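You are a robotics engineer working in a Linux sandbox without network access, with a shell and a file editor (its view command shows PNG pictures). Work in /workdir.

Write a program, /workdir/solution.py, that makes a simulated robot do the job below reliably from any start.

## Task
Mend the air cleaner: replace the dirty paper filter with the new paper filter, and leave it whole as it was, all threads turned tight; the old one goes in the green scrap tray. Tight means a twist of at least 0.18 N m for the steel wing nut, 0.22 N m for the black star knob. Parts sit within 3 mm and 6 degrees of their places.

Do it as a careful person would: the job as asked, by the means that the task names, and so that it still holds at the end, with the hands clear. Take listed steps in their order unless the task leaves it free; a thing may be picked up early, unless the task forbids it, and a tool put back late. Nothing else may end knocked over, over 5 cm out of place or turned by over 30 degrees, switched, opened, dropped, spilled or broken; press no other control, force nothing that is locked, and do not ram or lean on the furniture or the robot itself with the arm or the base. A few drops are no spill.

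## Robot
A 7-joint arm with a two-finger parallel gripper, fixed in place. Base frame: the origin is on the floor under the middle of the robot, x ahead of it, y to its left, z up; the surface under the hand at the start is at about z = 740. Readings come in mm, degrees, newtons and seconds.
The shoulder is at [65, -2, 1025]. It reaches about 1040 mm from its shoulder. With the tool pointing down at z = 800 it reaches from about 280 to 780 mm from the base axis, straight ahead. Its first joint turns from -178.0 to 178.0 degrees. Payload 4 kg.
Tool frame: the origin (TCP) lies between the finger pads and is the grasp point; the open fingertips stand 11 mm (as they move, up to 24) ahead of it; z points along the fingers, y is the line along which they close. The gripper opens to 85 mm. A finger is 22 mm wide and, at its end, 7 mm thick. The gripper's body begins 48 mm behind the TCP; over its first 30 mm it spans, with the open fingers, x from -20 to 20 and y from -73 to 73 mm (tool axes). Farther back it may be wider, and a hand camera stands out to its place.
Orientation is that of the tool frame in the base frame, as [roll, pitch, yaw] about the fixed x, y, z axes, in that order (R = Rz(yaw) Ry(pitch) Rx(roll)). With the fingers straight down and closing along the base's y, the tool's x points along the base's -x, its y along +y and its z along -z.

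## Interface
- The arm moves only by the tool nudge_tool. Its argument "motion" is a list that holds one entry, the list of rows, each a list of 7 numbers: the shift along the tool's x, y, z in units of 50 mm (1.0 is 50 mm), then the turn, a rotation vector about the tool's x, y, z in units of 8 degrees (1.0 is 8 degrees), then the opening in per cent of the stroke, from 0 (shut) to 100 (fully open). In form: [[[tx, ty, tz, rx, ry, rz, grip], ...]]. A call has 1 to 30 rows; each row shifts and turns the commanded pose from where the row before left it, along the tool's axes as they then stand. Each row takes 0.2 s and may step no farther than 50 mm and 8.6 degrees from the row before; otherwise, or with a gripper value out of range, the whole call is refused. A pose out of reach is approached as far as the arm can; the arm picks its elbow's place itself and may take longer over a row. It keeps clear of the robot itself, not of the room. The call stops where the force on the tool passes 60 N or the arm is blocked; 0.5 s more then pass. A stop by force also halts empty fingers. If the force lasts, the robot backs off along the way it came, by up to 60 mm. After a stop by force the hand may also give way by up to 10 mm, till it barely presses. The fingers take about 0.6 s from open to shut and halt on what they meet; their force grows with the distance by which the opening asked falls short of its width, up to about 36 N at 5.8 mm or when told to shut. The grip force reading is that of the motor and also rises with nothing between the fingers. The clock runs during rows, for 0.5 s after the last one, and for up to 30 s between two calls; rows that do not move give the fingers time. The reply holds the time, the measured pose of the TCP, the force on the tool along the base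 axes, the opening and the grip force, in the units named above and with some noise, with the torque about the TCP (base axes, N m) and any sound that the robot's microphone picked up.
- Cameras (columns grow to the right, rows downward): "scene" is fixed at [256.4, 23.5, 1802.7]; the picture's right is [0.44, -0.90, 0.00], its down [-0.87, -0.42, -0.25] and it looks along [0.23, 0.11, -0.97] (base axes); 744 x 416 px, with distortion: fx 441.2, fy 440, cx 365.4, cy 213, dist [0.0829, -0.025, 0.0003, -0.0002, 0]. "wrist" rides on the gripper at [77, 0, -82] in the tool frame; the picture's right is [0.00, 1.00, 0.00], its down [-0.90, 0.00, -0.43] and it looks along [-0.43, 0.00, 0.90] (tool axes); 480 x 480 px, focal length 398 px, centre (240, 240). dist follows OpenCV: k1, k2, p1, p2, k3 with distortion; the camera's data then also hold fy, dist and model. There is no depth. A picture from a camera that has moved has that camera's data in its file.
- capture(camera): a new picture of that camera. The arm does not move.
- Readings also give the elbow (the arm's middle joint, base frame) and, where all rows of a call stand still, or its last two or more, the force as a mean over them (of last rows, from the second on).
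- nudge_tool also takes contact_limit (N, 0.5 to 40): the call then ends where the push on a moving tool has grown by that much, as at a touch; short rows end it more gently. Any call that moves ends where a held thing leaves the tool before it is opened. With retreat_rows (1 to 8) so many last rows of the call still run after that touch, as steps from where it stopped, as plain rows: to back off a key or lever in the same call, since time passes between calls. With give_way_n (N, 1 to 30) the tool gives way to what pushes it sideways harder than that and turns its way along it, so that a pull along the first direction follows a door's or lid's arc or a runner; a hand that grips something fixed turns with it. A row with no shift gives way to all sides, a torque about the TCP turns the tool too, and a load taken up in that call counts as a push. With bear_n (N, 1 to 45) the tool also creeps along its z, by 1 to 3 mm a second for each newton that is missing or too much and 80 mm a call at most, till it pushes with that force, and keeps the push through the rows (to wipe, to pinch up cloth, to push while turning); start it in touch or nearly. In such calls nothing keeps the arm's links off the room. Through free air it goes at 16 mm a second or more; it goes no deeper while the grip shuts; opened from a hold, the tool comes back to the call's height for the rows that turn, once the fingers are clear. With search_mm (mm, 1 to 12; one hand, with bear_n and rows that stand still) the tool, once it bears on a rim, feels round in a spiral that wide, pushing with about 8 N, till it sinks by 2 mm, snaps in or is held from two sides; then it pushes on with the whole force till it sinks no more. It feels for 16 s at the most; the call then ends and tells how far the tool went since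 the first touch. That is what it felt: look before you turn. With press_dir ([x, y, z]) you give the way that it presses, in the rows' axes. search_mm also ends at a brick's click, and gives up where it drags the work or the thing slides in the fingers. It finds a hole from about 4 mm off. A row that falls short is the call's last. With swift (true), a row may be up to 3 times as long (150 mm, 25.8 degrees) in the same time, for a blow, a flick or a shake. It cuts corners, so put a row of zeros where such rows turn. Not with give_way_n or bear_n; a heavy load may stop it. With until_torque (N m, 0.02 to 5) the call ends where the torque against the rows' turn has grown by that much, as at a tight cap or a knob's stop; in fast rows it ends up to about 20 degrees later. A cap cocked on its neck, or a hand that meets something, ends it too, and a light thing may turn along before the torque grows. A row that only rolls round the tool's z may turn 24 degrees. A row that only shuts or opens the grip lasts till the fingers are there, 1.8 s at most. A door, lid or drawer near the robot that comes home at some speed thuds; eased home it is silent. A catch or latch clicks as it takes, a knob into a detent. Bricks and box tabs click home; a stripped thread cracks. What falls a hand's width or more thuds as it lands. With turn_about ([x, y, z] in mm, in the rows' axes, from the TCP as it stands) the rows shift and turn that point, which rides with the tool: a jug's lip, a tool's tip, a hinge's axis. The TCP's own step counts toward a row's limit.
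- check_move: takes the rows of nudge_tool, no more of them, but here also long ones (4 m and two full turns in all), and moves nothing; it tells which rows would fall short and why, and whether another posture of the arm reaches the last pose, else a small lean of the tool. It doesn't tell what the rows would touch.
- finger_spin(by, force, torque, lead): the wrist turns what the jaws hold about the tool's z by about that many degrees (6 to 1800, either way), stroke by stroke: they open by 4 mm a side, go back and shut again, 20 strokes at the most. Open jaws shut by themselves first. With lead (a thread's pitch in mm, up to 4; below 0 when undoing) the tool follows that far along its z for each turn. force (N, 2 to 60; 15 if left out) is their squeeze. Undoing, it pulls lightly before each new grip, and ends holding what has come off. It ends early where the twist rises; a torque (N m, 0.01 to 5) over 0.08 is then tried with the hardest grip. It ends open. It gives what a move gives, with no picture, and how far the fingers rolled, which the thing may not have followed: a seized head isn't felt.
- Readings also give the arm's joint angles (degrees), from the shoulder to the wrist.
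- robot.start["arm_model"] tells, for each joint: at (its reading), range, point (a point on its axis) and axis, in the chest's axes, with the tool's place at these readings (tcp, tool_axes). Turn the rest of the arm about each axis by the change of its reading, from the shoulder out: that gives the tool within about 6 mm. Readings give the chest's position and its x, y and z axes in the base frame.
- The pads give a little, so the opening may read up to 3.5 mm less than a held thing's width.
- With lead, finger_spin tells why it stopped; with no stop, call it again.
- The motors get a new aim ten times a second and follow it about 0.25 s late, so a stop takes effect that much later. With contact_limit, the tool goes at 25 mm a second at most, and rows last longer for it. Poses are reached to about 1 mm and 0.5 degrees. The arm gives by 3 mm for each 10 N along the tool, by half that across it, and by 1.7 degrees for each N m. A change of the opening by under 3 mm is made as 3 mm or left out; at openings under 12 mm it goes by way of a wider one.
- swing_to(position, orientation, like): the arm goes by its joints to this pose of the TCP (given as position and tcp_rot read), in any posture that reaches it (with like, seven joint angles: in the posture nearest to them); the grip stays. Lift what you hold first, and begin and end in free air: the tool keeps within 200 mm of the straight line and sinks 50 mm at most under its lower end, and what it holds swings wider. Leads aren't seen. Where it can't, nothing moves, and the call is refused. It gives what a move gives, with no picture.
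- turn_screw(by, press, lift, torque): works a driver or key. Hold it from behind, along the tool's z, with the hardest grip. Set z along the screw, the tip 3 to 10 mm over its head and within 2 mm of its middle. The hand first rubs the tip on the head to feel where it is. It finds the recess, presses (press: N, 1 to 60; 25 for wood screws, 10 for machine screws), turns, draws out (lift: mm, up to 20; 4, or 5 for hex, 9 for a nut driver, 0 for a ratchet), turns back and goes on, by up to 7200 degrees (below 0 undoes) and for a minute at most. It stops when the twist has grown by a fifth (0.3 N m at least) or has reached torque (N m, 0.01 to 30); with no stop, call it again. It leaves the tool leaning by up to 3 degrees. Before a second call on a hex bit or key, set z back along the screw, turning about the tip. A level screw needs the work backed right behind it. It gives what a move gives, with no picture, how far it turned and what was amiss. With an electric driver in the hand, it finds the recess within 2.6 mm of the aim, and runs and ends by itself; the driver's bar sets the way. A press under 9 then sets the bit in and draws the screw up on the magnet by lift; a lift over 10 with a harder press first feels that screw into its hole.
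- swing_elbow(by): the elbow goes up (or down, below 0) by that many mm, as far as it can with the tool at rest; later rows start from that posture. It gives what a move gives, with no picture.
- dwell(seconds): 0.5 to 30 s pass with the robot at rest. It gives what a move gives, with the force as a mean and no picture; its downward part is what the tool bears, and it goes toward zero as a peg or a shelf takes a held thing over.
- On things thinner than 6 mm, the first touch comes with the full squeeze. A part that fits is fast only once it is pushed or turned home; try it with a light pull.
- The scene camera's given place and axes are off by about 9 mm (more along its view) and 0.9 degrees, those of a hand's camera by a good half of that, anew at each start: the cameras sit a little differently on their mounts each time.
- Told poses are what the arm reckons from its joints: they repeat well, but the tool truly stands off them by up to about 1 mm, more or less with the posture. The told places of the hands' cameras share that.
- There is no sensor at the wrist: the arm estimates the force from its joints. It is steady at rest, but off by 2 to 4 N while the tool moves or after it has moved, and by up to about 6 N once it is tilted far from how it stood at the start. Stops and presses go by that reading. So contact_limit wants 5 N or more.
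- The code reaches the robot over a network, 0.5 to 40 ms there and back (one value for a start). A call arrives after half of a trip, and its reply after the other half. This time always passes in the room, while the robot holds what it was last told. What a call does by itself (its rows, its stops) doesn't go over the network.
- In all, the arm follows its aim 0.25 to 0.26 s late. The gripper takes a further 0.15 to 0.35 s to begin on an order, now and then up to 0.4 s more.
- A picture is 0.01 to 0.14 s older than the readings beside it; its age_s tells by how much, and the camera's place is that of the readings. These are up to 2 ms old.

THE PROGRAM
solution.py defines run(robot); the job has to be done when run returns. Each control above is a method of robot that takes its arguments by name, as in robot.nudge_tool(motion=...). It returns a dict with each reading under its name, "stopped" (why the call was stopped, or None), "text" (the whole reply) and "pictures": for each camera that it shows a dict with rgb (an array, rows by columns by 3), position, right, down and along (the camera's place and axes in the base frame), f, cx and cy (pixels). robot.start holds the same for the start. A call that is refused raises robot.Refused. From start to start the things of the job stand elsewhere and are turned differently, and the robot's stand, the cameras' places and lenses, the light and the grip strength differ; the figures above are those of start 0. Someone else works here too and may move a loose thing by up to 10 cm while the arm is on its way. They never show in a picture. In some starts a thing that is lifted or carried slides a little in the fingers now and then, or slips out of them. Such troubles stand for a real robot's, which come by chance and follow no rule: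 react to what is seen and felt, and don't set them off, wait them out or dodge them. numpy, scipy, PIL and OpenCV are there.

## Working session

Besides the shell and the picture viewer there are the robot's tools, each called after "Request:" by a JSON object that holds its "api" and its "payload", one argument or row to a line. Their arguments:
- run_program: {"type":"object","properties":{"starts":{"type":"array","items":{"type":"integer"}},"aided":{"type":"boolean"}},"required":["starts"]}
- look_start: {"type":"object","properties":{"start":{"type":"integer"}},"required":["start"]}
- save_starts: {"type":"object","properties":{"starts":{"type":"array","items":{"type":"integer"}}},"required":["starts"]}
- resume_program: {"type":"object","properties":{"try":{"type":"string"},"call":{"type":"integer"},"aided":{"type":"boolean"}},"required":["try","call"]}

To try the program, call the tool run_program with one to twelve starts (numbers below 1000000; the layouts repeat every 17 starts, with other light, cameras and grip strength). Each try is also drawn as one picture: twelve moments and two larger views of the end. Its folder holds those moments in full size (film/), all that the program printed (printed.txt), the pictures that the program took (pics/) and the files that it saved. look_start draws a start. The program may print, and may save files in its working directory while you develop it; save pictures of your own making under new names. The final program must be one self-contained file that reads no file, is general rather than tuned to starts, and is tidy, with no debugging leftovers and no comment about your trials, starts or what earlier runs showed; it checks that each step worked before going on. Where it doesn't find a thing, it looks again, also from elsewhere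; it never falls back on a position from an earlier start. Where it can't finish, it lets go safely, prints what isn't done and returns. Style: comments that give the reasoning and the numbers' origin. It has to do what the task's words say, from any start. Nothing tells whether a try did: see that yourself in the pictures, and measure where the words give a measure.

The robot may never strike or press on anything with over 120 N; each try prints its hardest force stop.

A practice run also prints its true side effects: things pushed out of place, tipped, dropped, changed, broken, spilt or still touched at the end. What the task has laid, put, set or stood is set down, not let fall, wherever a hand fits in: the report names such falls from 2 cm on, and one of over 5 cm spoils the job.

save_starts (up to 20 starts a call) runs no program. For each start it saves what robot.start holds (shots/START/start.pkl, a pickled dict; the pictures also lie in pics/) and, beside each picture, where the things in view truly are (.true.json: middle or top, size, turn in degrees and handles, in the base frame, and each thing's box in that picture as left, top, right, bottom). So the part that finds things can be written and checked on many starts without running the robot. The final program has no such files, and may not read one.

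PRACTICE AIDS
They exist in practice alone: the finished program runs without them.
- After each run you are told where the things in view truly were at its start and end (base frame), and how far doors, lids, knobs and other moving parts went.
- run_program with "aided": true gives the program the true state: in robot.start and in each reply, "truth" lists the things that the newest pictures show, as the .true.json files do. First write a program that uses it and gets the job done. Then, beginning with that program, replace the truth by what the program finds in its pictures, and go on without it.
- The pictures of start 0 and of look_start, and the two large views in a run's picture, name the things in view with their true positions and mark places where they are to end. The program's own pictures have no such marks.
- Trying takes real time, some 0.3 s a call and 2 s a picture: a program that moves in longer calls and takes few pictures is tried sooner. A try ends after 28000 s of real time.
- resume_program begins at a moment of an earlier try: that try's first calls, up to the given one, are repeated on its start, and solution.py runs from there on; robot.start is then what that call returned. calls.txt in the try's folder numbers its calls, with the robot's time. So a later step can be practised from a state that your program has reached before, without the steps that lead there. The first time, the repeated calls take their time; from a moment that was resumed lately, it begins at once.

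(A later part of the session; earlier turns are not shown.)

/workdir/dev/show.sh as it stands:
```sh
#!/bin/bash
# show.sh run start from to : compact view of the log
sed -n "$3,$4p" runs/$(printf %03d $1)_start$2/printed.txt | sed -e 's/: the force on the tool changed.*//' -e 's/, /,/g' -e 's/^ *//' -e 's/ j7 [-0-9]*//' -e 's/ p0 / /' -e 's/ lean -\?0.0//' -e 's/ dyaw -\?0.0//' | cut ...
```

```bash
cd /workdir && for s in 2 3 4 6 10 11; do echo "=== $s"; grep -nE "DROP|went wrong|triangulate|Stopped" runs/025_start$s/printed.txt | cut -c1-230; done
```

```text
=== 2
176:DROP star knob [560.2, 170.4, 847.4] [([559.0, 171.0, 750.0], 740.0, 0)]
178:To take off the star knob went wrong: it slipped from the fingers.
195:    #24 triangulate KNOB at [561.7, 171.7, 740.3] -> [559.9, 171.1, 740.4] mid [560.0, 171.1, 750.4] lean 1 way -38 S 0.87 6s T [559.0, 171.0] z740.0 y-68.0 t0
429:DROP retainer [456.9, 129.2, 961.2] [([495.0, 90.0, 746.0], 740.0, 0)]
431:To take off the retainer went wrong: it slipped from the fingers.
447:    #51 triangulate RETAINER at [496.0, 89.6, 740.3] -> [496.4, 90.8, 740.7] mid [496.5, 90.9, 747.2] lean 1 way 31 S 0.95 7s T [495.0, 90.0] z740.0 y-114.0 t0
500:DROP dirty filter [701.6, 210.1, 972.9] [([700.0, 210.0, 818.0], 790.0, 0)]
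502:To scrap the dirty filter went wrong: it slipped from the fingers.
516:    #64 triangulate DIRTY at [700.5, 209.9, 740.3] -> [700.3, 209.8, 791.7] mid [700.3, 209.9, 819.7] lean 0 way 103 S 0.79 12s T [700.0, 210.0] z790.0 y-77.0 t0
609:To fit the foam sleeve went wrong: it slipped from the fingers.
625:    #86 triangulate FOAM at [519.0, -20.7, 740.3] -> [518.1, -19.1, 741.5] mid [518.1, -19.1, 767.0] lean 0 way 21 S 0.67 4s T [517.0, -19.0] z740.0 y-110.0 t0
915:DROP star knob [697.9, 210.4, 932.7] [([975.0, 478.0, 755.0], 733.0, 90)]
917:To fit the star knob went wrong: it slipped from the fingers.
930:    #134 triangulate KNOB at [700.5, 209.9, 740.3] -> [706.6, 219.8, 892.0] mid [703.3, 216.6, 900.9] lean 27 way -136 S 0.07 1s T [975.0, 478.0] z733.0 y-98.0 t90
951:    #144 triangulate KNOB at [682.3, -328.6, 740.3] -> [697.7, -296.2, 757.5] mid [706.5, -299.8, 760.7] lean 71 way -22 S 0.08 2s T [975.0, 478.0] z733.0 y-98.0 t90
958:    #148 triangulate KNOB at [680.0, -412.5, 740.3] -> [673.5, -417.5, 760.1] mid [673.6, -407.8, 762.8] lean 75 way 90 S 0.32 5s T [975.0, 478.0] z733.0 y-98.0 t90
964:    #152 triangulate KNOB at [632.5, 209.9, 740.3] -> [653.4, 179.4, 760.7] mid [662.9, 179.7, 763.9] lean 71 way 2 S 0.34 5s T [975.0, 478.0] z733.0 y-98.0 t90
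970:    #156 triangulate KNOB at [666.5, 268.8, 740.3] -> [684.8, 251.6, 757.3] mid [675.5, 254.4, 759.7] lean 76 way 163 S 0.26 6s T [975.0, 478.0] z733.0 y-98.0 t90
976:    #160 triangulate KNOB at [666.5, 151.0, 740.3] -> [700.7, 194.2, 760.7] mid [694.6, 186.3, 759.9] lean 94 way -128 S 0.31 5s T [975.0, 478.0] z733.0 y-98.0 t90
983:    #164 triangulate KNOB at [734.5, 268.8, 740.3] -> [709.8, 259.5, 748.6] mid [714.8, 259.2, 757.3] lean 29 way -4 S 0.27 5s T [975.0, 478.0] z733.0 y-98.0 t90
990:    #168 triangulate KNOB at [734.5, 151.0, 740.3] -> [698.2, 194.4, 757.6] mid [694.1, 185.3, 756.9] lean 94 way -114 S 0.17 7s T [975.0, 478.0] z733.0 y-98.0 t90
997:    #172 triangulate KNOB at [768.5, 209.9, 740.3] -> [756.0, 244.3, 756.4] mid [746.1, 243.9, 757.9] lean 81 way -178 S 0.18 5s T [975.0, 478.0] z733.0 y-98.0 t90
1003:    #176 triangulate KNOB at [670.0, 5.4, 740.3] -> [659.0, 29.6, 764.7] mid [649.2, 31.7, 764.8] lean 90 way 168 S 0.15 6s T [975.0, 478.0] z733.0 y-98.0 t90
1009:    #180 triangulate KNOB at [714.5, -2.8, 740.3] -> [736.0, 12.0, 766.4] mid [737.6, 21.6, 764.1] lean 103 way 80 S 0.25 6s T [975.0, 478.0] z733.0 y-98.0 t90
1015:    #184 triangulate KNOB at [661.8, -39.1, 740.3] -> [639.7, -61.4, 761.9] mid [629.9, -60.5, 763.7] lean 80 way 175 S 0.08 6s T [975.0, 478.0] z733.0 y-98.0 t90
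1021:    #188 triangulate KNOB at [706.3, -47.3, 740.3] -> [728.6, -50.2, 754.3] mid [737.9, -52.0, 757.5] lean 71 way -11 S 0.22 8s T [975.0, 478.0] z733.0 y-98.0 t90
1027:Stopped: the star knob is lost. Not done: fit the star knob; see that the dirty filter is still in the tray.
=== 3
179:DROP star knob [420.4, 230.0, 886.6] [([420.0, 230.0, 750.0], 740.0, 0)]
181:To take off the star knob went wrong: it slipped from the fingers.
197:    #24 triangulate KNOB at [420.0, 227.1, 739.8] -> [420.1, 230.3, 740.5] mid [419.9, 230.1, 750.5] lean 2 way -133 S 0.89 6s T [420.0, 230.0] z740.0 y-84.0 t0
491:DROP dirty filter [419.9, -38.6, 1101.1] []
493:To scrap the dirty filter went wrong: it slipped from the fingers.
509:    #62 triangulate DIRTY at [553.5, -57.7, 739.8] -> [537.1, -59.4, 795.9] mid [537.1, -59.4, 767.9] lean 180 way 86 S 0.82 21s 
519:DROP dirty filter [544.8, -47.9, 1017.5] [([616.0, -9.0, 768.0], 740.0, 180)]
521:To scrap the dirty filter went wrong: it slipped from the fingers.
537:    #67 triangulate DIRTY at [625.6, -10.8, 739.8] -> [615.5, -9.3, 796.0] mid [615.5, -9.2, 768.0] lean 180 way 89 S 0.82 26s T [616.0, -9.0] z740.0 y-126.0 t180
549:To scrap the dirty filter went wrong: a swing was refused: it found no way there; nothing moved.
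583:    #73 triangulate DIRTY at [477.8, 227.2, 739.8] -> [481.5, 222.8, 796.3] mid [481.6, 222.9, 768.3] lean 180 way 73 S 0.81 17s 
614:To scrap the dirty filter went wrong: the dirty filter was not found where it stood.
629:    #83 triangulate DIRTY at [458.2, 450.0, 739.8] -> [476.2, 444.2, 769.5] mid [448.9, 449.2, 765.8] lean 98 way 170 S 0.76 27s T [449.0, 449.0] z723.0 y-105.0 t98
645:DROP dirty filter [430.2, 458.3, 972.5] [([447.0, 441.0, 768.0], 740.0, 0)]
647:To scrap the dirty filter went wrong: it slipped from the fingers.
663:    #89 triangulate DIRTY at [450.0, 440.0, 739.8] -> [447.0, 440.8, 741.4] mid [447.0, 440.9, 769.4] lean 0 way 86 S 0.87 18s T [447.0, 441.0] z740.0 y67.0 t0
987:DROP cover [497.5, 106.9, 994.8] [([183.0, -15.0, 775.0], 725.0, 90)]
989:To fit the cover went wrong: it slipped from the fingers.
1005:    #145 triangulate COVER at [171.4, 180.0, 739.8] -> [175.9, 175.6, 844.5] mid [172.0, 174.1, 792.7] lean 175 way -159 S 0.00 6s T [184.0, -14.0] z725.0 y-70.0 t90
1022:    #154 triangulate COVER at [168.2, -117.9, 739.8] -> [191.4, -124.0, 770.9] mid [173.1, -81.4, 794.4] lean 63 way 113 S 0.19 7s T [185.0, -14.0] z725.0 y-70.0 t90
1028:    #158 triangulate COVER at [664.4, -355.6, 739.8] -> [620.4, -348.2, 844.2] mid [629.1, -360.2, 794.4] lean 163 way -54 S 0.12 3s T [186.0, -14.0] z725.0 y-70.0 t90
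1034:    #162 triangulate COVER at [497.5, 106.9, 739.8] -> [522.9, 114.0, 848.6] mid [530.1, 131.8, 800.3] lean 158 way 68 S 0.11 5s T [186.0, -14.0] z725.0 y-70.0 t90
1040:    #166 triangulate COVER at [481.5, 160.1, 739.8] -> [487.2, 184.4, 845.2] mid [472.2, 192.3, 796.1] lean 161 way 152 S 0.11 5s T [187.0, -14.0] z725.0 y-70.0 t90
1046:    #170 triangulate COVER at [549.5, 160.1, 739.8] -> [534.6, 143.9, 783.1] mid [535.2, 144.0, 835.1] lean 1 way 10 S 0.00 5s T [187.0, -14.0] z725.0 y-70.0 t90
1052:    #174 triangulate COVER at [583.5, 101.2, 739.8] -> [567.3, 144.6, 852.2] mid [555.2, 131.9, 803.2] lean 160 way -134 S 0.09 5s T [187.0, -14.0] z725.0 y-70.0 t90
1058:    #178 triangulate COVER at [515.5, 219.0, 739.8] -> [530.0, 191.7, 849.2] mid [545.3, 181.4, 800.5] lean 159 way -34 S 0.10 5s T [187.0, -14.0] z725.0 y-70.0 t90
1064:    #182 triangulate COVER at [617.5, 160.1, 739.8] -> [602.2, 141.6, 848.0] mid [582.9, 145.1, 799.9] lean 158 way 170 S 0.10 5s T [188.0, -14.0] z725.0 y-70.0 t90
1070:    #186 triangulate COVER at [583.5, 219.0, 739.8] -> [536.7, 194.8, 852.6] mid [546.1, 188.1, 801.9] lean 167 way -35 S 0.08 5s T [188.0, -13.0] z725.0 y-70.0 t90
1076:    #190 triangulate COVER at [531.1, -136.5, 739.8] -> [556.4, -153.3, 848.3] mid [543.5, -160.4, 798.4] lean 164 way -151 S 0.14 4s T [188.0, -14.0] z725.0 y-70.0 t90
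1082:    #194 triangulate COVER at [490.9, -157.3, 739.8] -> [489.0, -187.5, 849.8] mid [501.3, -184.6, 799.4] lean 166 way 13 S 0.15 4s T [188.0, -14.0] z725.0 y-70.0 t90
1088:    #198 triangulate COVER at [551.9, -176.6, 739.8] -> [551.4, -144.7, 845.8] mid [533.6, -146.7, 797.0] lean 160 way -174 S 0.15 5s T [188.0, -14.0] z725.0 y-70.0 t90
1094:    #202 triangulate COVER at [511.7, -197.5, 739.8] -> [493.8, -198.0, 849.8] mid [504.1, -193.9, 799.0] lean 168 way 22 S 0.18 5s T [188.0, -13.0] z725.0 y-70.0 t90
1100:Stopped: the cover is lost. Not done: fit the cover; fit the star knob; see that the dirty filter is still in the tray.
=== 4
177:DROP star knob [559.9, 199.9, 786.6] [([571.0, 197.0, 750.0], 740.0, 0)]
179:To take off the star knob went wrong: it slipped from the fingers.
196:    #24 triangulate KNOB at [570.0, 197.1, 739.2] -> [570.9, 197.7, 739.8] mid [570.8, 197.6, 749.8] lean 1 way -132 S 0.88 7s T [571.0, 197.0] z740.0 y-109.0 t0
223:To take off the cover went wrong: it slipped from the fingers.
251:    #32 triangulate COVER at [445.0, 150.0, 739.2] -> [442.2, 150.8, 739.9] mid [442.2, 150.7, 791.9] lean 0 way -43 S 0.89 21s T [442.0, 151.0] z740.0 y-80.0 t0
569:DROP new filter [700.0, 159.4, 980.2] [([700.0, 160.0, 818.0], 790.0, 0)]
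571:To fit the new filter went wrong: it slipped from the fingers.
585:    #76 triangulate NEW at [700.3, 159.9, 739.2] -> [700.7, 160.0, 790.8] mid [700.7, 160.0, 818.8] lean 0 way 21 S 0.86 18s T [700.0, 160.0] z790.0 y-32.0 t0
661:DROP retainer [622.8, 248.1, 959.7] [([603.0, 273.0, 746.0], 740.0, 0)]
663:To fit the retainer went wrong: it slipped from the fingers.
679:    #94 triangulate RETAINER at [602.6, 274.1, 739.2] -> [602.8, 273.6, 739.1] mid [602.8, 273.6, 745.6] lean 0 way 51 S 0.98 13s T [603.0, 273.0] z740.0 y-97.0 t0
886:DROP cover [442.1, 150.4, 993.6] [([524.0, 298.0, 792.0], 740.0, 180)]
888:To fit the cover went wrong: it slipped from the fingers.
904:    #126 triangulate COVER at [540.0, 326.6, 739.2] -> [524.1, 296.3, 841.4] mid [523.5, 298.4, 789.5] lean 178 way 105 S 0.70 17s T [524.0, 298.0] z740.0 y29.0 t180
935:To fit the cover went wrong: the cover was not found where it stood.
950:    #136 triangulate COVER at [482.7, 344.9, 739.2] -> [449.6, 369.7, 775.0] mid [481.5, 328.5, 775.1] lean 90 way -52 S 0.84 17s T [481.0, 329.0] z729.0 y-143.0 t90
960:DROP cover [492.0, 314.9, 969.8] [([418.0, 467.0, 776.0], 726.0, 90)]
962:To fit the cover went wrong: it slipped from the fingers.
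978:    #141 triangulate COVER at [414.6, 477.2, 739.2] -> [435.6, 418.2, 774.8] mid [418.8, 467.4, 774.7] lean 90 way 109 S 0.86 25s T [418.0, 467.0] z726.0 y-161.0 t90
983:To fit the cover went wrong: a move did not arrive: out of reach.
999:    #146 triangulate COVER at [422.6, 464.2, 739.2] -> [435.3, 418.3, 775.0] mid [418.6, 467.6, 774.9] lean 90 way 109 S 0.86 24s T [418.0, 467.0] z726.0 y-161.0 t90
1004:To fit the cover went wrong: a move did not arrive: out of reach.
1020:    #151 triangulate COVER at [422.3, 465.6, 739.2] -> [435.4, 418.5, 774.8] mid [418.6, 467.7, 774.7] lean 90 way 109 S 0.88 22s T [418.0, 467.0] z726.0 y-161.0 t90
1025:To fit the cover went wrong: a move did not arrive: out of reach.
1041:    #156 triangulate COVER at [423.0, 462.8, 739.2] -> [435.2, 418.5, 774.6] mid [418.4, 467.7, 774.6] lean 90 way 109 S 0.86 29s T [418.0, 467.0] z726.0 y-161.0 t90
1046:To fit the cover went wrong: a move did not arrive: out of reach.
1062:    #161 triangulate COVER at [423.4, 463.9, 739.2] -> [435.3, 418.4, 774.9] mid [418.5, 467.7, 775.0] lean 90 way 109 S 0.89 31s T [418.0, 467.0] z726.0 y-161.0 t90
1067:To fit the cover went wrong: a move did not arrive: out of reach.
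1073:Stopped: it went wrong too often. Not done: fit the cover; fit the star knob; see that the dirty filter is still in the tray.
=== 6
414:DROP retainer [430.8, 244.3, 960.3] [([442.0, 155.0, 748.0], 736.0, 172)]
416:To take off the retainer went wrong: it slipped from the fingers.
432:    #47 triangulate RETAINER at [428.6, 159.3, 739.8] -> [441.0, 154.2, 755.2] mid [441.9, 154.0, 748.8] lean 172 way -10 S 0.91 11s T [442.0, 155.0] z736.0 y131.0 t172
483:DROP foam sleeve [370.6, 300.1, 984.8] [([301.0, 279.0, 769.0], 732.0, 90)]
486:To take off the foam sleeve went wrong: it slipped from the fingers.
502:    #61 triangulate FOAM at [296.2, 277.7, 739.8] -> [275.7, 275.0, 768.5] mid [301.1, 277.8, 768.8] lean 89 way 6 S 0.88 18s T [301.0, 279.0] z732.0 y-83.0 t90
514:To take off the foam sleeve went wrong: it slipped from the fingers.
529:    #67 triangulate FOAM at [357.9, 283.8, 739.8] -> [353.5, 283.1, 740.2] mid [353.7, 283.1, 765.7] lean 0 way -23 S 0.78 12s T [354.0, 284.0] z740.0 y-68.0 t0
551:DROP dirty filter [566.6, 178.3, 1015.8] [([599.0, 209.0, 879.0], 838.0, 22)]
553:To scrap the dirty filter went wrong: it slipped from the fingers.
567:    #73 triangulate DIRTY at [600.2, 208.7, 739.8] -> [608.0, 213.6, 853.0] mid [598.7, 208.2, 878.9] lean 23 way -150 S 0.95 26s T [599.0, 209.0] z838.0 y-86.0 t22
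619:DROP dirty filter [349.8, 399.6, 995.5] [([345.0, 400.0, 768.0], 740.0, 0)]
621:To scrap the dirty filter went wrong: it slipped from the fingers.
637:    #86 triangulate DIRTY at [341.9, 400.5, 739.8] -> [345.1, 398.9, 741.0] mid [345.4, 399.1, 769.0] lean 1 way 29 S 0.86 35s T [345.0, 400.0] z740.0 y-63.0 t0
663:DROP dirty filter [345.2, 399.0, 971.2] [([345.0, 401.0, 768.0], 740.0, 0)]
665:To scrap the dirty filter went wrong: it slipped from the fingers.
681:    #97 triangulate DIRTY at [341.7, 400.0, 739.8] -> [345.1, 399.6, 740.8] mid [345.1, 399.7, 768.8] lean 0 way 82 S 0.88 20s T [345.0, 401.0] z740.0 y-64.0 t0
833:To fit the retainer went wrong: the retainer could not be picked up.
848:    #137 triangulate RETAINER at [622.8, -134.1, 739.8] -> [620.4, -134.9, 753.5] mid [620.3, -134.9, 747.0] lean 180 way 159 S 0.94 4s 
858:To fit the retainer went wrong: the retainer could not be gripped where it lies.
875:    #142 triangulate RETAINER at [635.9, -112.6, 739.8] -> [635.7, -114.0, 753.7] mid [635.6, -114.1, 747.2] lean 180 way -150 S 0.93 4s T [636.0, -113.0] z740.0 y-165.0 t180
885:To fit the retainer went wrong: the retainer could not be gripped where it lies.
902:    #147 triangulate RETAINER at [635.0, -82.1, 739.8] -> [634.6, -84.4, 753.4] mid [634.6, -84.5, 746.9] lean 180 way -159 S 0.93 4s 
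906:To fit the retainer went wrong: a swing was refused: it found no way there; nothing moved.
921:    #152 triangulate RETAINER at [635.9, -82.8, 739.8] -> [634.5, -84.3, 753.6] mid [634.5, -84.4, 747.1] lean 180 way -91 S 0.93 4s 
929:To fit the retainer went wrong: something was in the hand's way.
946:    #157 triangulate RETAINER at [635.0, -82.1, 739.8] -> [634.5, -84.4, 753.6] mid [634.5, -84.4, 747.1] lean 180 way -77 S 0.94 5s 
956:To fit the retainer went wrong: the retainer could not be gripped where it lies.
973:    #162 triangulate RETAINER at [628.9, -54.8, 739.8] -> [629.0, -56.3, 753.3] mid [628.9, -56.3, 746.8] lean 179 way 136 S 0.92 4s T [629.0, -55.0] z740.0 y160.0 t180
1041:To fit the retainer went wrong: the retainer could not be picked up.
1056:    #182 triangulate RETAINER at [631.1, -91.1, 739.8] -> [629.6, -92.7, 753.4] mid [629.5, -92.6, 746.9] lean 179 way 129 S 0.93 5s 
1060:To fit the retainer went wrong: a swing was refused: it found no way there; nothing moved.
1066:Stopped: it went wrong too often. Not done: fit the retainer; fit the wing nut; fit the cover; fit the star knob; see that the dirty filter is still in the tray.
=== 10
177:DROP star knob [519.4, 280.2, 960.3] [([512.0, 276.0, 750.0], 740.0, 0)]
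179:To take off the star knob went wrong: it slipped from the fingers.
195:    #24 triangulate KNOB at [510.0, 277.1, 739.6] -> [512.0, 276.7, 740.2] mid [511.8, 276.6, 750.2] lean 1 way -159 S 0.87 7s T [512.0, 276.0] z740.0 y-88.0 t0
504:DROP dirty filter [585.6, 57.1, 1124.2] [([540.0, -127.0, 765.0], 725.0, 98)]
506:To scrap the dirty filter went wrong: it slipped from the fingers.
522:    #63 triangulate DIRTY at [529.1, -138.2, 739.6] -> [512.6, -123.8, 768.2] mid [540.2, -126.4, 764.3] lean 98 way -5 S 0.76 20s T [540.0, -127.0] z725.0 y107.0 t98
528:To scrap the dirty filter went wrong: a move did not arrive: out of reach.
545:    #68 triangulate DIRTY at [532.3, -128.5, 739.6] -> [512.6, -124.0, 768.5] mid [540.2, -126.5, 764.6] lean 98 way -5 S 0.77 29s T [540.0, -127.0] z725.0 y107.0 t98
550:To scrap the dirty filter went wrong: a move did not arrive: out of reach.
567:    #73 triangulate DIRTY at [535.4, -128.5, 739.6] -> [512.5, -123.8, 768.4] mid [540.2, -126.4, 764.5] lean 98 way -5 S 0.78 39s T [540.0, -127.0] z725.0 y107.0 t98
572:To scrap the dirty filter went wrong: a move did not arrive: out of reach.
589:    #78 triangulate DIRTY at [534.2, -125.8, 739.6] -> [512.6, -123.9, 768.2] mid [540.2, -126.4, 764.3] lean 98 way -5 S 0.76 24s T [540.0, -127.0] z725.0 y107.0 t98
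594:To scrap the dirty filter went wrong: a move did not arrive: out of reach.
611:    #83 triangulate DIRTY at [537.7, -126.2, 739.6] -> [512.3, -123.9, 768.3] mid [539.9, -126.4, 764.3] lean 98 way -5 S 0.78 33s T [540.0, -127.0] z725.0 y107.0 t98
616:To scrap the dirty filter went wrong: a move did not arrive: out of reach.
633:    #88 triangulate DIRTY at [534.0, -127.3, 739.6] -> [512.6, -123.8, 768.4] mid [540.2, -126.4, 764.5] lean 98 way -5 S 0.76 21s T [540.0, -127.0] z725.0 y107.0 t98
638:To scrap the dirty filter went wrong: a move did not arrive: out of reach.
655:    #93 triangulate DIRTY at [535.4, -129.2, 739.6] -> [512.5, -123.9, 768.4] mid [540.1, -126.4, 764.5] lean 98 way -5 S 0.77 25s T [540.0, -127.0] z725.0 y107.0 t98
660:To scrap the dirty filter went wrong: a move did not arrive: out of reach.
667:Stopped: it went wrong too often. Not done: scrap the dirty filter; fit the new filter; fit the foam sleeve; fit the retainer; fit the wing nut; fit the cover; fit the star knob; see that the dirty filter is still in the tray.
=== 11
413:DROP retainer [488.3, 200.6, 958.1] [([585.0, 236.0, 746.0], 740.0, 180)]
415:To take off the retainer went wrong: it slipped from the fingers.
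431:    #47 triangulate RETAINER at [583.2, 240.0, 738.1] -> [583.9, 236.1, 751.2] mid [583.8, 236.1, 744.7] lean 180 way -161 S 0.92 12s T [585.0, 236.0] z740.0 y61.0 t180
442:To take off the retainer went wrong: a swing was refused: it found no way there; nothing moved.
468:    #52 triangulate RETAINER at [397.9, 245.0, 738.1] -> [402.7, 238.6, 751.9] mid [402.7, 238.6, 745.4] lean 180 way -158 S 0.93 11s T [403.0, 239.0] z740.0 y61.0 t180
479:To take off the retainer went wrong: the retainer could not be gripped where it lies.
496:    #57 triangulate RETAINER at [425.0, 227.9, 738.1] -> [425.1, 226.6, 752.1] mid [425.1, 226.6, 745.6] lean 180 way -146 S 0.92 6s 
507:To take off the retainer went wrong: a swing was refused: it found no way there; nothing moved.
532:    #62 triangulate RETAINER at [406.8, 236.8, 738.1] -> [409.2, 234.8, 752.0] mid [409.2, 234.9, 745.5] lean 180 way 126 S 0.91 19s T [410.0, 235.0] z740.0 y75.0 t180
542:To take off the retainer went wrong: the retainer could not be gripped where it lies.
559:    #67 triangulate RETAINER at [414.1, 207.2, 738.1] -> [417.1, 205.1, 752.2] mid [417.0, 205.0, 745.7] lean 180 way -125 S 0.91 9s T [418.0, 205.0] z740.0 y93.0 t180
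570:To take off the retainer went wrong: a swing was refused: it found no way there; nothing moved.
595:    #72 triangulate RETAINER at [406.3, 243.7, 738.1] -> [407.7, 239.4, 752.2] mid [407.7, 239.4, 745.7] lean 180 way -67 S 0.93 17s 
609:DROP retainer [392.1, 434.4, 970.0] []
611:To take off the retainer went wrong: it slipped from the fingers.
627:    #78 triangulate RETAINER at [452.8, 325.9, 738.1] -> [452.7, 326.5, 751.7] mid [452.7, 326.5, 745.2] lean 180 way -108 S 0.92 11s 
638:DROP retainer [439.4, 323.6, 889.8] [([401.0, 324.0, 746.0], 740.0, 0)]
640:To take off the retainer went wrong: it slipped from the fingers.
646:Stopped: it went wrong too often. Not done: take off the retainer; take off the foam sleeve; scrap the dirty filter; fit the new filter; fit the foam sleeve; fit the retainer; fit the wing nut; fit the cover; fit the star knob
```

```bash
cd /workdir && dev/show.sh 025 10 521 532 | cut -c1-250; echo; dev/show.sh 025 4 977 988 | cut -c1-250; echo; dev/show.sh 025 1 579 636 | cut -c1-220
```

```text
sed: can't read runs/021_start10/printed.txt: No such file or directory
sed: can't read runs/021_start4/printed.txt: No such file or directory
sed: can't read runs/021_start1/printed.txt: No such file or directory
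```

```bash
cd /workdir && dev/show.sh 025 11 430 512 | cut -c1-200
```

```text
sed: can't read runs/021_start11/printed.txt: No such file or directory
```

```bash
cd /workdir && dev/show.sh 25 10 521 532 | cut -c1-250; echo; dev/show.sh 25 4 977 988 | cut -c1-250; echo; dev/show.sh 25 1 579 636 | cut -c1-220
```

```text
. [528.6,-137.9,971.4] y-331.4 e [-0.5,0.3,0.0] -0.2 F [-0.7,0.0,0.1] Tz 0.21 w 84.7 0.1  n12 
#63 triangulate DIRTY at [529.1,-138.2,739.6] -> [512.6,-123.8,768.2] mid [540.2,-126.4,764.3] lean 98 way -5 S 0.76 20s T [540.0,-127.0] z725.0 y107.0 t98
> right dirty filter  t=651
. [528.5,-138.0,971.6] y-331.4 e [-0.6,0.2,0.2] 0.0 F [-0.8,0.0,0.1] Tz 0.21 w 64.0 0.0  n1 
swung [-15.3,27.8,2.2,83.9,-1.1,68.3,-133.9] 668.2 [-0.7,-0.4,-0.4] None
. [569.2,-129.9,974.1] y-193.2 p28 e [0.0,0.0,0.0] 0.0 F [0.9,0.2,0.7] Tz 0.18 w 64.0 0.1  n19 SHORT  row 19 (row 19: joint 6 at its end (1 is at the shoulder); short by 2.0 mm and 6.0 degrees)
jo
To scrap the dirty filter went wrong: a move did not arrive: out of reach.
> recover dirty filter t=673
> unload t=673
. [569.3,-129.8,974.1] y-193.2 p28 e [0.1,0.1,0.0] -0.0 F [0.4,-0.6,0.4] Tz 0.07 w 64.0 0.1  n1 
. [569.3,-129.8,974.2] y-193.2 p28 e [0.1,0.1,0.1] -0.0 F [0.4,-0.6,0.5] Tz 0.07 w 64.0 0.1  n1 

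. [414.6,477.0,985.2] y-261.6 e [-0.0,-0.2,-0.2] -0.2 F [-0.5,0.3,1.9] Tz -0.11 w 84.2 0.1  n12 
#141 triangulate COVER at [414.6,477.2,739.2] -> [435.6,418.2,774.8] mid [418.8,467.4,774.7] lean 90 way 109 S 0.86 25s T [418.0,467.0] z726.0 y-161.0 t90
> right cover  t=1386
. [414.7,477.0,985.4] y-261.6 e [0.1,-0.2,0.0] 0.0 F [-0.5,0.1,1.9] Tz -0.11 w 84.2 0.1  n1 
. [414.0,478.4,997.9] y-132.2 p15 e [0.0,0.0,0.0] 0.0 F [0.7,1.6,-0.6] Tz 0.08 w 84.2 0.0  n25 SHORT  row 18 (row 18: joint 6 at its end (1 is at the shoulder); short by 2.0 mm and 8.0 degrees)
jo
To fit the cover went wrong: a move did not arrive: out of reach.
> recover cover t=1414
> unload t=1414
. [413.8,478.7,997.9] y-132.2 p15 e [-0.2,0.3,0.0] 0.0 F [0.6,-0.5,1.2] Tz 0.08 w 84.2 0.0  n1 
. [413.7,478.5,997.7] y-132.2 p15 e [-0.3,0.1,-0.2] 0.0 F [0.6,-0.5,1.3] Tz 0.08 w 84.2 0.1  n1 
. [413.7,478.6,997.7] y-132.2 p15 e [-0.3,0.2,-0.2] 0.0 F [0.6,-0.5,1.3] Tz 0.08 w 84.2 0.1  n1 co=6.0 

. [497.6,117.6,970.7] y-300.0 e [-0.7,0.3,-0.5] -0.3 F [0.3,-0.1,0.6] Tz -0.05 w 84.8 0.1  n12 
#92 triangulate DIRTY at [498.3,117.3,739.4] -> [516.4,75.2,767.4] mid [493.3,90.6,763.8] lean 97 way 146 S 0.74 22s T [492.0,91.0] z726.0 y-127.0 t98
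> right dirty filter  t=889
. [498.2,117.4,971.1] y-300.0 e [-0.1,0.1,-0.1] -0.1 F [0.7,0.2,1.6] Tz -0.06 w 63.6 0.2  n1 
. [498.6,117.4,1009.6] y-300.0 e [0.3,0.1,-0.4] -0.1 F [1.1,0.9,0.0] Tz 0.05 w 63.6 0.1  n2 
swung [35.8,9.9,-3.3,114.2,44.0,53.5,81.0] 914.3 [-0.1,-0.1,-0.0] None
. [466.1,109.2,862.2] y-33.7 p35 e [0.1,0.4,-0.5] 0.0 F [-0.3,-2.2,2.1] Tz 0.2 w 63.6 0.2  n30 co=6.0 
. [465.8,109.0,848.3] y-33.7 p35 e [-0.3,0.2,0.3] 0.0 F [0.4,-0.4,2.0] Tz 0.21 w 63.6 0.0  n3 co=6.0 
. [465.8,108.4,774.4] y-33.7 p35 e [-0.3,-0.4,-0.0] -0.1 F [-0.4,-0.2,1.6] Tz 0.22 w 63.6 0.0  n30 co=6.0 
. [465.9,108.6,772.1] y-33.7 p35 e [-0.2,-0.2,0.1] 0.0 F [-1.3,0.0,1.2] Tz 0.27 w 63.6 0.0  n1 co=6.0 
. [465.8,108.7,772.1] y-33.7 p35 e [-0.3,-0.1,0.1] 0.0 F [-1.3,0.1,1.1] Tz 0.26 w 42.8 39.4  n1 
> park t=931
. [465.7,109.0,1032.2] y-33.7 p35 e [-0.4,0.2,0.7] 0.1 F [0.6,0.2,-1.3] Tz 0.01 w 42.8 39.6 H[-22.0,-0.4,24.2] t97 y-127.0 n11 
To scrap the dirty filter went wrong: a swing was refused: it found no way there; nothing moved.
> recover dirty filter t=934
> unload t=934
. [466.0,108.7,1032.0] y-33.7 p35 e [-0.1,-0.1,0.5] 0.1 F [0.3,-0.4,-1.3] Tz 0.05 w 42.8 39.2 H[-21.2,-0.4,24.6] t97 y-127.0 n1 
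. [466.0,108.7,1031.9] y-33.7 p35 e [-0.1,-0.1,0.4] 0.1 F [0.1,-0.2,-1.3] Tz 0.06 w 42.8 39.2 H[-21.3,-0.4,24.5] t97 y-127.0 n1 co=6.0 
. [390.0,99.8,1031.3] y-33.7 p35 e [-0.0,-0.1,-0.3] 0.1 F [1.3,0.1,-0.7] Tz 0.13 w 42.8 38.8 H[-21.7,-0.4,24.0] t97 y-127.0 n16 co=6.0 
. [390.0,99.9,972.0] y-33.7 p35 e [-0.0,-0.0,0.1] 0.1 F [0.0,-1.1,1.3] Tz 0.26 w 42.8 39.6 H[-21.3,-0.5,24.6] t97 y-127.0 n30 co=6.0 
. [389.9,99.6,911.9] y-33.7 p35 e [-0.2,-0.3,-0.3] 0.2 F [1.8,0.6,0.5] Tz 0.16 w 42.8 39.3 H[-21.3,-0.2,24.5] t97 y-127.0 n30 co=6.0 
. [389.8,99.6,852.5] y-33.7 p35 e [-0.2,-0.3,0.0] 0.1 F [0.0,-0.6,1.1] Tz 0.18 w 42.8 39.7 H[-21.6,-0.2,24.2] t97 y-127.0 n30 co=6.0 
. [390.1,100.0,792.5] y-33.7 p35 e [0.1,0.1,-0.3] 0.0 F [0.9,0.9,0.8] Tz 0.05 w 42.8 39.6 H[-21.1,0.2,23.9] t97 y-127.0 n30 co=6.0 
. [390.2,100.1,772.9] y-33.7 p35 e [0.2,0.1,0.0] 0.1 F [0.1,0.0,0.7] Tz 0.22 w 42.8 39.3 H[-20.9,0.0,24.2] t97 y-127.0 n10 co=6.0 
. [390.3,100.1,773.2] y-33.7 p35 e [0.3,0.1,0.3] 0.1 F [0.1,-0.1,0.5] Tz 0.22 w 42.8 39.0 H[-20.6,-0.0,24.4] t97 y-127.0 n1 
. [390.3,100.2,773.2] y-33.7 p35 e [0.3,0.2,0.3] 0.1 F [0.2,-0.2,0.7] Tz 0.22 w 84.8 0.0 H[-20.7,-0.1,24.4] t98 y-127.0 n1 
. [389.6,100.2,891.0] y-33.7 p35 e [-0.4,0.3,-0.5] 0.1 F [0.1,-0.6,-1.1] Tz 0.01 w 84.8 0.1  n30 co=6.0 
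. [390.1,99.2,994.7] y-33.7 p35 e [0.1,-0.7,0.3] 0.1 F [-0.1,-0.4,-1.3] Tz -0.03 w 84.8 0.1  n26 co=6.0 
. [390.0,99.4,994.4] y-33.7 p35 e [0.0,-0.5,-0.0] 0.1 F [-0.3,-0.5,-1.4] Tz -0.02 w 84.8 0.1  n1 
> hunt dirty filter  t=983
. [390.2,99.9,1010.2] y-33.7 p35 e [0.2,-0.1,0.2] 0.1 F [0.4,0.6,-0.5] Tz -0.2 w 84.8 0.1  n1 
swung [17.6,-9.9,2.0,103.4,0.5,61.6,-0.4] 988.1 [-0.1,0.3,-0.1] None
#96 strays []
. [350.5,89.1,1138.9] y-162.9 p-25 e [-0.5,-0.4,-0.5] 0.2 F [0.9,0.3,-0.4] Tz 0.1 w 84.8 0.0  n2 
#97 strays []
. [572.2,121.1,1139.9] y-166.6 p-25 e [-0.0,-0.5,0.5] -0.1 F [-1.1,-0.9,-0.1] Tz 0.08 w 84.8 0.0  n6 
#98 strays [[425.0,55.0],[285.0,225.0]]
. [425.0,55.6,971.2] y-171.4 e [0.0,0.6,0.0] -0.1 F [1.5,1.5,1.6] Tz 0.28 w 84.8 0.1  n6 
. [425.4,54.7,970.8] y-36.4 e [0.4,-0.3,-0.4] -0.1 F [0.7,0.5,0.5] Tz -0.02 w 84.8 0.1  n17 
. [424.8,55.6,971.1] y-126.4 e [-0.2,0.6,-0.1] -0.3 F [-0.3,0.2,1.7] Tz 0.1 w 84.8 0.1  n12 
. [425.1,54.8,971.3] y-216.4 e [0.1,-0.2,0.1] -0.1 F [0.8,1.7,1.1] Tz 0.03 w 84.8 0.0  n12 
. [424.7,54.8,970.9] y-306.4 e [-0.3,-0.2,-0.3] -0.1 F [0.9,0.4,0.6] Tz 0.14 w 84.8 0.0  n12 
#99 triangulate DIRTY at [425.0,55.0,739.4] -> [438.9,67.2,769.4] mid [415.7,82.5,765.5] lean 98 way 147 S 0.79 12s T [416.0,83.0] z726.0 y-127.0 t98
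> right dirty filter  t=1006
. [424.9,54.8,971.0] y-306.4 e [-0.1,-0.2,-0.2] 0.1 F [0.8,0.6,0.7] Tz 0.14 w 64.0 0.1  n1 
. [424.7,55.2,1010.4] y-306.4 e [-0.3,0.2,0.4] 0.1 F [1.4,-0.2,-0.4] Tz 0.1 w 64.0 0.0  n2 
swung [49.9,22.5,-2.2,99.4,38.3,78.2,85.9] 1030.7 [-0.5,-0.1,-0.4] None
. [405.9,133.2,868.1] y-33.3 p35 b-20 e [0.6,-0.2,-0.3] -0.1 F [-0.1,-0.9,2.1] Tz 0.25 w 64.0 0.0  n30 co=6.0 
. [402.3,129.0,849.6] y-33.3 p35 b-20 e [-0.2,-0.2,0.1] -0.2 F [2.5,-0.7,0.6] Tz 0.0 w 64.0 0.0  n4 co=6.0 
. [388.1,108.2,780.2] y-33.3 p35 b-20 e [-0.6,0.0,-0.2] -0.1 F [1.0,-0.4,1.4] Tz 0.0 w 64.0 0.0  n30 co=6.0 
. [387.9,107.3,777.6] y-33.3 p35 b-20 e [-0.4,-0.2,-0.5] -0.2 F [1.1,-0.6,1.7] Tz -0.07 w 64.0 0.0  n1 co=6.0 
. [387.8,107.5,777.5] y-33.3 p35 b-20 e [-0.5,0.0,-0.6] -0.1 F [1.1,-0.7,1.6] Tz -0.05 w 43.2 39.4  n1 
> park t=1047
. [387.6,107.2,1035.6] y-33.3 p35 b-20 e [-0.7,-0.3,0.5] -0.1 F [0.8,-0.9,-2.0] Tz -0.02 w 43.2 39.8 H[-22.5,-2.1,33.0] t98 y-126.0 n11 
To scrap the dirty filter went wrong: a swing was refused: it found no way there; nothing moved.
> recover dirty filter t=1050
> unload t=1050
. [387.4,107.4,1035.0] y-33.3 p35 b-20 e [-0.9,-0.1,-0.1] -0.1 F [1.2,-1.0,-1.5] Tz -0.03 w 43.2 39.7 H[-22.4,-2.0,33.5] t98 y-126.0 n1 
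```

```bash
cd /workdir && dev/show.sh 25 11 430 512 | cut -c1-200
```

```text
. [582.3,239.9,958.9] y-290.4 e [-0.8,-0.1,0.2] -0.1 F [0.2,-0.6,0.7] Tz 0.16 w 85.3 0.0  n12 
#47 triangulate RETAINER at [583.2,240.0,738.1] -> [583.9,236.1,751.2] mid [583.8,236.1,744.7] lean 180 way -161 S 0.92 12s T [585.0,236.0] z740.0 y61.0 t180
> right retainer  t=528
. [582.4,239.9,959.1] y-290.4 e [-0.7,-0.1,0.4] 0.1 F [0.0,-0.7,0.8] Tz 0.16 w 85.3 0.1  n1 
. [581.6,237.5,958.9] y-51.3 p4 e [-0.2,0.5,0.2] -0.0 F [-1.0,-0.7,0.4] Tz 0.06 w 85.3 0.0  n30 
. [582.0,236.3,958.8] y-11.4 p5 e [0.4,-0.3,0.1] 0.2 F [0.0,-1.7,1.6] Tz 0.01 w 85.3 0.0  n5 
. [581.4,236.7,812.6] y-11.4 p5 e [-0.2,0.1,0.2] 0.0 F [0.0,-1.3,2.6] Tz 0.02 w 85.3 0.1  n30 co=6.0 
. [581.3,237.2,798.1] y-11.4 p5 e [-0.2,0.6,0.4] 0.0 F [-0.8,-1.4,0.8] Tz 0.11 w 85.3 0.1  n3 co=6.0 
. [581.7,236.8,764.7] y-11.4 p5 e [0.1,0.2,-0.0] 0.0 F [-0.9,-1.1,1.6] Tz 0.11 w 85.3 0.1  n14 co=6.0 
. [581.6,236.8,764.6] y-11.4 p5 e [-0.0,0.2,-0.1] 0.0 F [-1.2,-1.0,1.4] Tz 0.11 w 56.4 34.5  n1 
> park t=555
. [582.3,236.1,1008.7] y-11.4 p5 e [0.6,-0.5,0.0] 0.0 F [0.4,-1.1,2.0] Tz 0.19 w 56.4 34.5 H[-1.3,-0.6,17.9] t180 y61.0 n10 
To take off the retainer went wrong: a swing was refused: it found no way there; nothing moved.
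> recover retainer t=559
> unload t=559
. [581.8,236.2,1008.2] y-11.4 p5 e [0.1,-0.4,-0.5] 0.0 F [0.3,-0.9,1.7] Tz 0.17 w 56.4 34.5 H[-1.8,-0.6,18.4] t180 y61.0 n1 
. [581.8,236.2,1008.4] y-11.4 p5 e [0.1,-0.4,-0.3] 0.0 F [0.3,-1.0,1.7] Tz 0.18 w 56.4 35.0 H[-1.8,-0.6,18.6] t180 y61.0 n1 co=6.0 
. [434.6,239.4,1008.2] y-11.4 p5 e [0.2,0.0,-0.4] 0.0 F [0.1,0.0,0.6] Tz 0.15 w 56.4 35.1 H[-0.8,0.1,18.3] t180 y61.0 n30 co=6.0 
. [400.7,239.9,1008.1] y-11.4 p5 e [0.7,-0.1,-0.6] 0.1 F [-0.3,-0.6,1.4] Tz 0.07 w 56.4 34.9 H[-0.8,-0.5,18.2] t180 y61.0 n7 co=6.0 
. [400.5,240.0,949.1] y-11.4 p5 e [0.5,-0.0,0.0] 0.0 F [-0.1,-0.5,2.3] Tz 0.11 w 56.4 34.7 H[-1.0,-0.5,19.3] t180 y61.0 n30 co=6.0 
. [400.1,240.3,889.9] y-11.4 p5 e [0.1,0.3,0.5] 0.1 F [0.3,-1.3,2.1] Tz 0.11 w 56.4 34.6 H[-1.4,-0.7,19.1] t180 y61.0 n30 co=6.0 
. [400.0,240.0,829.7] y-11.4 p5 e [0.0,-0.0,-0.0] 0.0 F [0.0,-0.5,2.4] Tz 0.17 w 56.4 34.6 H[-1.5,-0.4,18.9] t179 y61.0 n30 co=6.0 
. [399.6,240.2,770.3] y-11.4 p5 e [-0.4,0.2,0.2] 0.1 F [-0.5,-1.1,2.5] Tz 0.11 w 56.4 34.7 H[-2.0,-0.5,18.5] t179 y61.0 n30 co=6.0 
. [400.1,240.3,765.2] y-11.4 p5 e [0.1,0.3,1.1] 0.1 F [-0.7,-0.9,4.9] Tz 0.12 w 56.4 35.1 H[-1.5,-0.8,18.4] t180 y61.0 n3 co=6.0 
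. [400.1,240.3,765.2] y-11.4 p5 e [0.1,0.3,0.0] 0.0 F [0.0,-0.7,2.5] Tz 0.13 w 56.4 34.6 H[-1.5,-0.7,18.4] t180 y61.0 n1 
. [400.1,240.3,765.2] y-11.4 p5 e [0.1,0.3,0.0] 0.0 F [0.0,-0.6,2.3] Tz 0.12 w 85.3 0.1 H[-1.4,-0.7,19.4] t180 y61.0 n1 
. [399.6,240.0,885.3] y-11.4 p5 e [-0.3,-0.0,0.2] 0.0 F [-0.4,-1.8,-0.9] Tz 0.2 w 85.3 0.2  n30 co=6.0 
. [400.0,239.7,993.7] y-11.4 p5 e [-0.0,-0.3,0.6] 0.0 F [0.6,-1.1,-1.1] Tz -0.03 w 85.3 0.0  n27 co=6.0 
. [400.0,239.6,993.2] y-11.4 p5 e [-0.0,-0.4,0.1] 0.0 F [0.8,-1.1,-1.0] Tz -0.03 w 85.3 0.1  n1 
> hunt retainer  t=612
swung [37.7,15.2,-0.2,98.9,4.3,62.5,128.9] 615.2 [0.1,-0.0,1.0] None
. [524.3,212.5,1138.7] y-155.4 p-25 e [0.2,0.0,0.6] -0.0 F [-0.5,-1.0,-0.6] Tz 0.06 w 85.3 0.0  n19 
#51 strays [[398.0,245.0]]
. [397.7,245.4,958.2] y-144.1 e [-0.2,0.4,-0.5] -0.0 F [-0.1,-1.0,2.3] Tz 0.16 w 85.3 0.0  n6 
. [398.0,245.3,958.7] y-9.1 e [0.1,0.3,0.0] -0.0 F [-1.2,-1.3,0.9] Tz 0.03 w 85.3 0.0  n17 
. [397.8,245.4,959.0] y-99.1 e [-0.1,0.4,0.3] -0.0 F [0.0,-1.3,-0.2] Tz 0.31 w 85.3 0.1  n12 
. [397.8,244.7,959.0] y-189.1 e [-0.1,-0.3,0.3] -0.0 F [-0.6,-1.9,1.2] Tz 0.05 w 85.3 0.1  n12 
. [398.2,245.1,958.9] y-279.1 e [0.3,0.1,0.2] -0.1 F [0.4,-0.9,1.3] Tz -0.08 w 85.3 0.0  n12 
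#52 triangulate RETAINER at [397.9,245.0,738.1] -> [402.7,238.6,751.9] mid [402.7,238.6,745.4] lean 180 way -158 S 0.93 11s T [403.0,239.0] z740.0 y61.0 t180
> right retainer  t=634
. [398.2,245.0,959.0] y-279.1 e [0.3,0.0,0.3] 0.1 F [0.4,-0.9,1.3] Tz -0.09 w 85.3 0.1  n1 
. [398.0,244.7,1008.7] y-279.1 e [0.1,-0.3,0.0] 0.1 F [-0.5,-1.8,-0.2] Tz 0.14 w 85.3 0.1  n3 
swung [57.1,30.2,-0.3,83.5,28.2,88.5,48.3] 650.2 [0.6,0.1,-0.3] None
. [395.2,255.7,858.9] y-67.8 p35 e [-0.3,-0.4,-0.5] -0.2 F [0.6,-0.5,1.8] Tz 0.21 w 85.3 0.0  n30 co=6.0 
. [395.4,256.4,799.2] y-67.8 p35 e [-0.2,0.4,-0.4] -0.1 F [0.0,-1.3,2.5] Tz 0.28 w 85.3 0.1  n12 co=6.0 
. [395.8,256.1,766.9] y-67.8 p35 e [0.2,0.1,0.3] -0.1 F [0.8,-1.4,2.6] Tz 0.18 w 85.3 0.0  n14 co=6.0 
. [395.4,255.8,766.8] y-67.9 p35 e [0.0,0.0,0.0] 0.0 F [0.4,-0.8,2.6] Tz 0.3 w 20.4 0.0  n1 STOP in row 1: the held thing left the tool; the commanded pose is 
. [395.6,255.7,766.9] y-67.8 p35 e [0.1,-0.3,0.3] -0.0 F [-0.1,-0.9,3.3] Tz 0.38 w 0.0 25.7  n1 
. [395.6,255.9,767.0] y-67.8 p35 e [0.1,-0.1,0.4] -0.1 F [-0.1,-0.8,3.4] Tz 0.38 w 45.6 0.1  n1 
To take off the retainer went wrong: the retainer could not be gripped where it lies.
> recover retainer t=667
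> unload t=667
. [395.6,255.9,767.0] y-67.8 p35 e [0.1,-0.1,0.4] -0.1 F [-0.1,-0.9,3.4] Tz 0.38 w 45.6 0.2  n1 
. [395.6,255.9,767.0] y-67.8 p35 e [0.1,-0.1,0.4] -0.1 F [-0.1,-0.9,3.5] Tz 0.39 w 45.6 0.1  n1 
. [395.3,256.3,886.2] y-67.8 p35 e [-0.2,0.3,0.3] -0.1 F [0.8,0.1,-0.9] Tz 0.0 w 45.6 0.1  n30 co=6.0 
. [395.8,256.2,993.3] y-67.8 p35 e [0.2,0.2,0.2] -0.1 F [0.9,-1.4,1.3] Tz 0.25 w 45.6 0.1  n27 co=6.0 
. [395.8,256.2,993.4] y-67.8 p35 e [0.2,0.2,0.3] -0.1 F [0.9,-1.5,1.2] Tz 0.25 w 84.3 0.0  n1 
> hunt retainer  t=682
. [395.6,256.3,1009.1] y-67.8 p35 e [0.0,0.4,0.4] -0.1 F [0.0,-0.5,1.3] Tz 0.25 w 84.3 0.0  n1 
swung [37.0,-9.6,-0.1,103.4,-0.7,61.0,0.9] 685.8 [0.2,-0.4,0.3] None
#56 strays [[425.0,228.0]]
. [424.9,227.8,958.7] y-148.0 e [-0.1,-0.1,0.0] 0.0 F [-1.0,-0.8,2.1] Tz 0.12 w 84.3 0.1  n5 
. [425.5,227.8,959.0] y-13.0 e [0.5,-0.1,0.3] 0.2 F [-0.1,-1.0,1.2] Tz 0.0 w 84.3 0.2  n17 
. [425.5,228.2,958.8] y-103.0 e [0.5,0.3,0.1] 0.0 F [-0.6,-0.2,1.3] Tz 0.0 w 84.3 0.0  n12 
. [425.0,228.5,959.0] y-193.0 e [0.0,0.6,0.3] -0.1 F [0.0,-0.9,1.4] Tz 0.12 w 84.3 0.1  n12 
. [424.5,228.0,958.8] y-283.0 e [-0.5,0.1,0.1] -0.1 F [1.0,-1.3,1.0] Tz 0.11 w 84.3 0.0  n12 
#57 triangulate RETAINER at [425.0,227.9,738.1] -> [425.1,226.6,752.1] mid [425.1,226.6,745.6] lean 180 way -146 S 0.92 6s 
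> right retainer  t=700
. [424.8,228.0,959.0] y-283.0 e [-0.2,0.1,0.3] 0.1 F [0.9,-1.4,1.0] Tz 0.1 w 84.3 0.0  n1 
. [416.7,231.1,959.0] y-49.6 p18 e [-0.2,0.5,0.3] -0.0 F [0.7,-1.0,1.8] Tz 0.09 w 84.3 0.0  n30 
. [416.0,231.1,958.5] y-26.2 p20 e [-0.1,0.2,-0.1] 0.2 F [1.0,-1.1,1.4] Tz 0.13 w 84.3 0.1  n3 
. [416.3,230.6,809.8] y-26.2 p20 e [0.2,-0.3,-0.2] -0.1 F [-0.4,-0.9,3.4] Tz 0.06 w 84.3 0.1  n30 co=6.0 
. [415.7,231.3,800.1] y-26.2 p20 e [-0.4,0.4,0.0] -0.0 F [-0.6,-0.7,2.6] Tz 0.17 w 84.3 0.0  n2 co=6.0 
. [415.8,230.9,766.8] y-26.2 p20 e [-0.3,-0.0,-0.3] -0.0 F [0.0,-0.5,3.3] Tz 0.08 w 84.3 0.1  n14 co=6.0 
. [415.8,231.0,767.5] y-26.2 p20 e [-0.3,0.1,0.4] -0.0 F [-0.1,-0.7,2.1] Tz 0.02 w 56.4 34.8  n1 
> park t=726
. [416.0,230.8,1011.7] y-26.2 p20 e [-0.2,-0.1,0.3] -0.1 F [0.3,-0.3,-0.5] Tz 0.03 w 56.4 34.1 H[-2.5,-0.3,22.9] t180 y74.0 n10 
To take off the retainer went wrong: a swing was refused: it found no way there; nothing moved.
> recover retainer t=729
> unload t=729
. [416.0,230.8,1011.6] y-26.2 p20 e [-0.2,-0.1,0.2] -0.1 F [0.2,-0.3,-0.4] Tz 0.03 w 56.4 34.5 H[-2.5,-0.3,22.8] t180 y74.0 n1 
. [416.0,230.8,1011.6] y-26.2 p20 e [-0.2,-0.1,0.2] -0.1 F [0.3,-0.3,-0.4] Tz 0.04 w 56.4 34.7 H[-2.5,-0.3,22.8] t180 y74.0 n1 co=6.0 
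. [400.1,239.8,1010.9] y-26.2 p20 e [0.1,-0.2,-0.5] -0.0 F [1.7,-1.8,0.8] Tz 0.1 w 56.4 34.5 H[-2.3,-0.3,23.1] t180 y74.0 n4 co=6.0 
```

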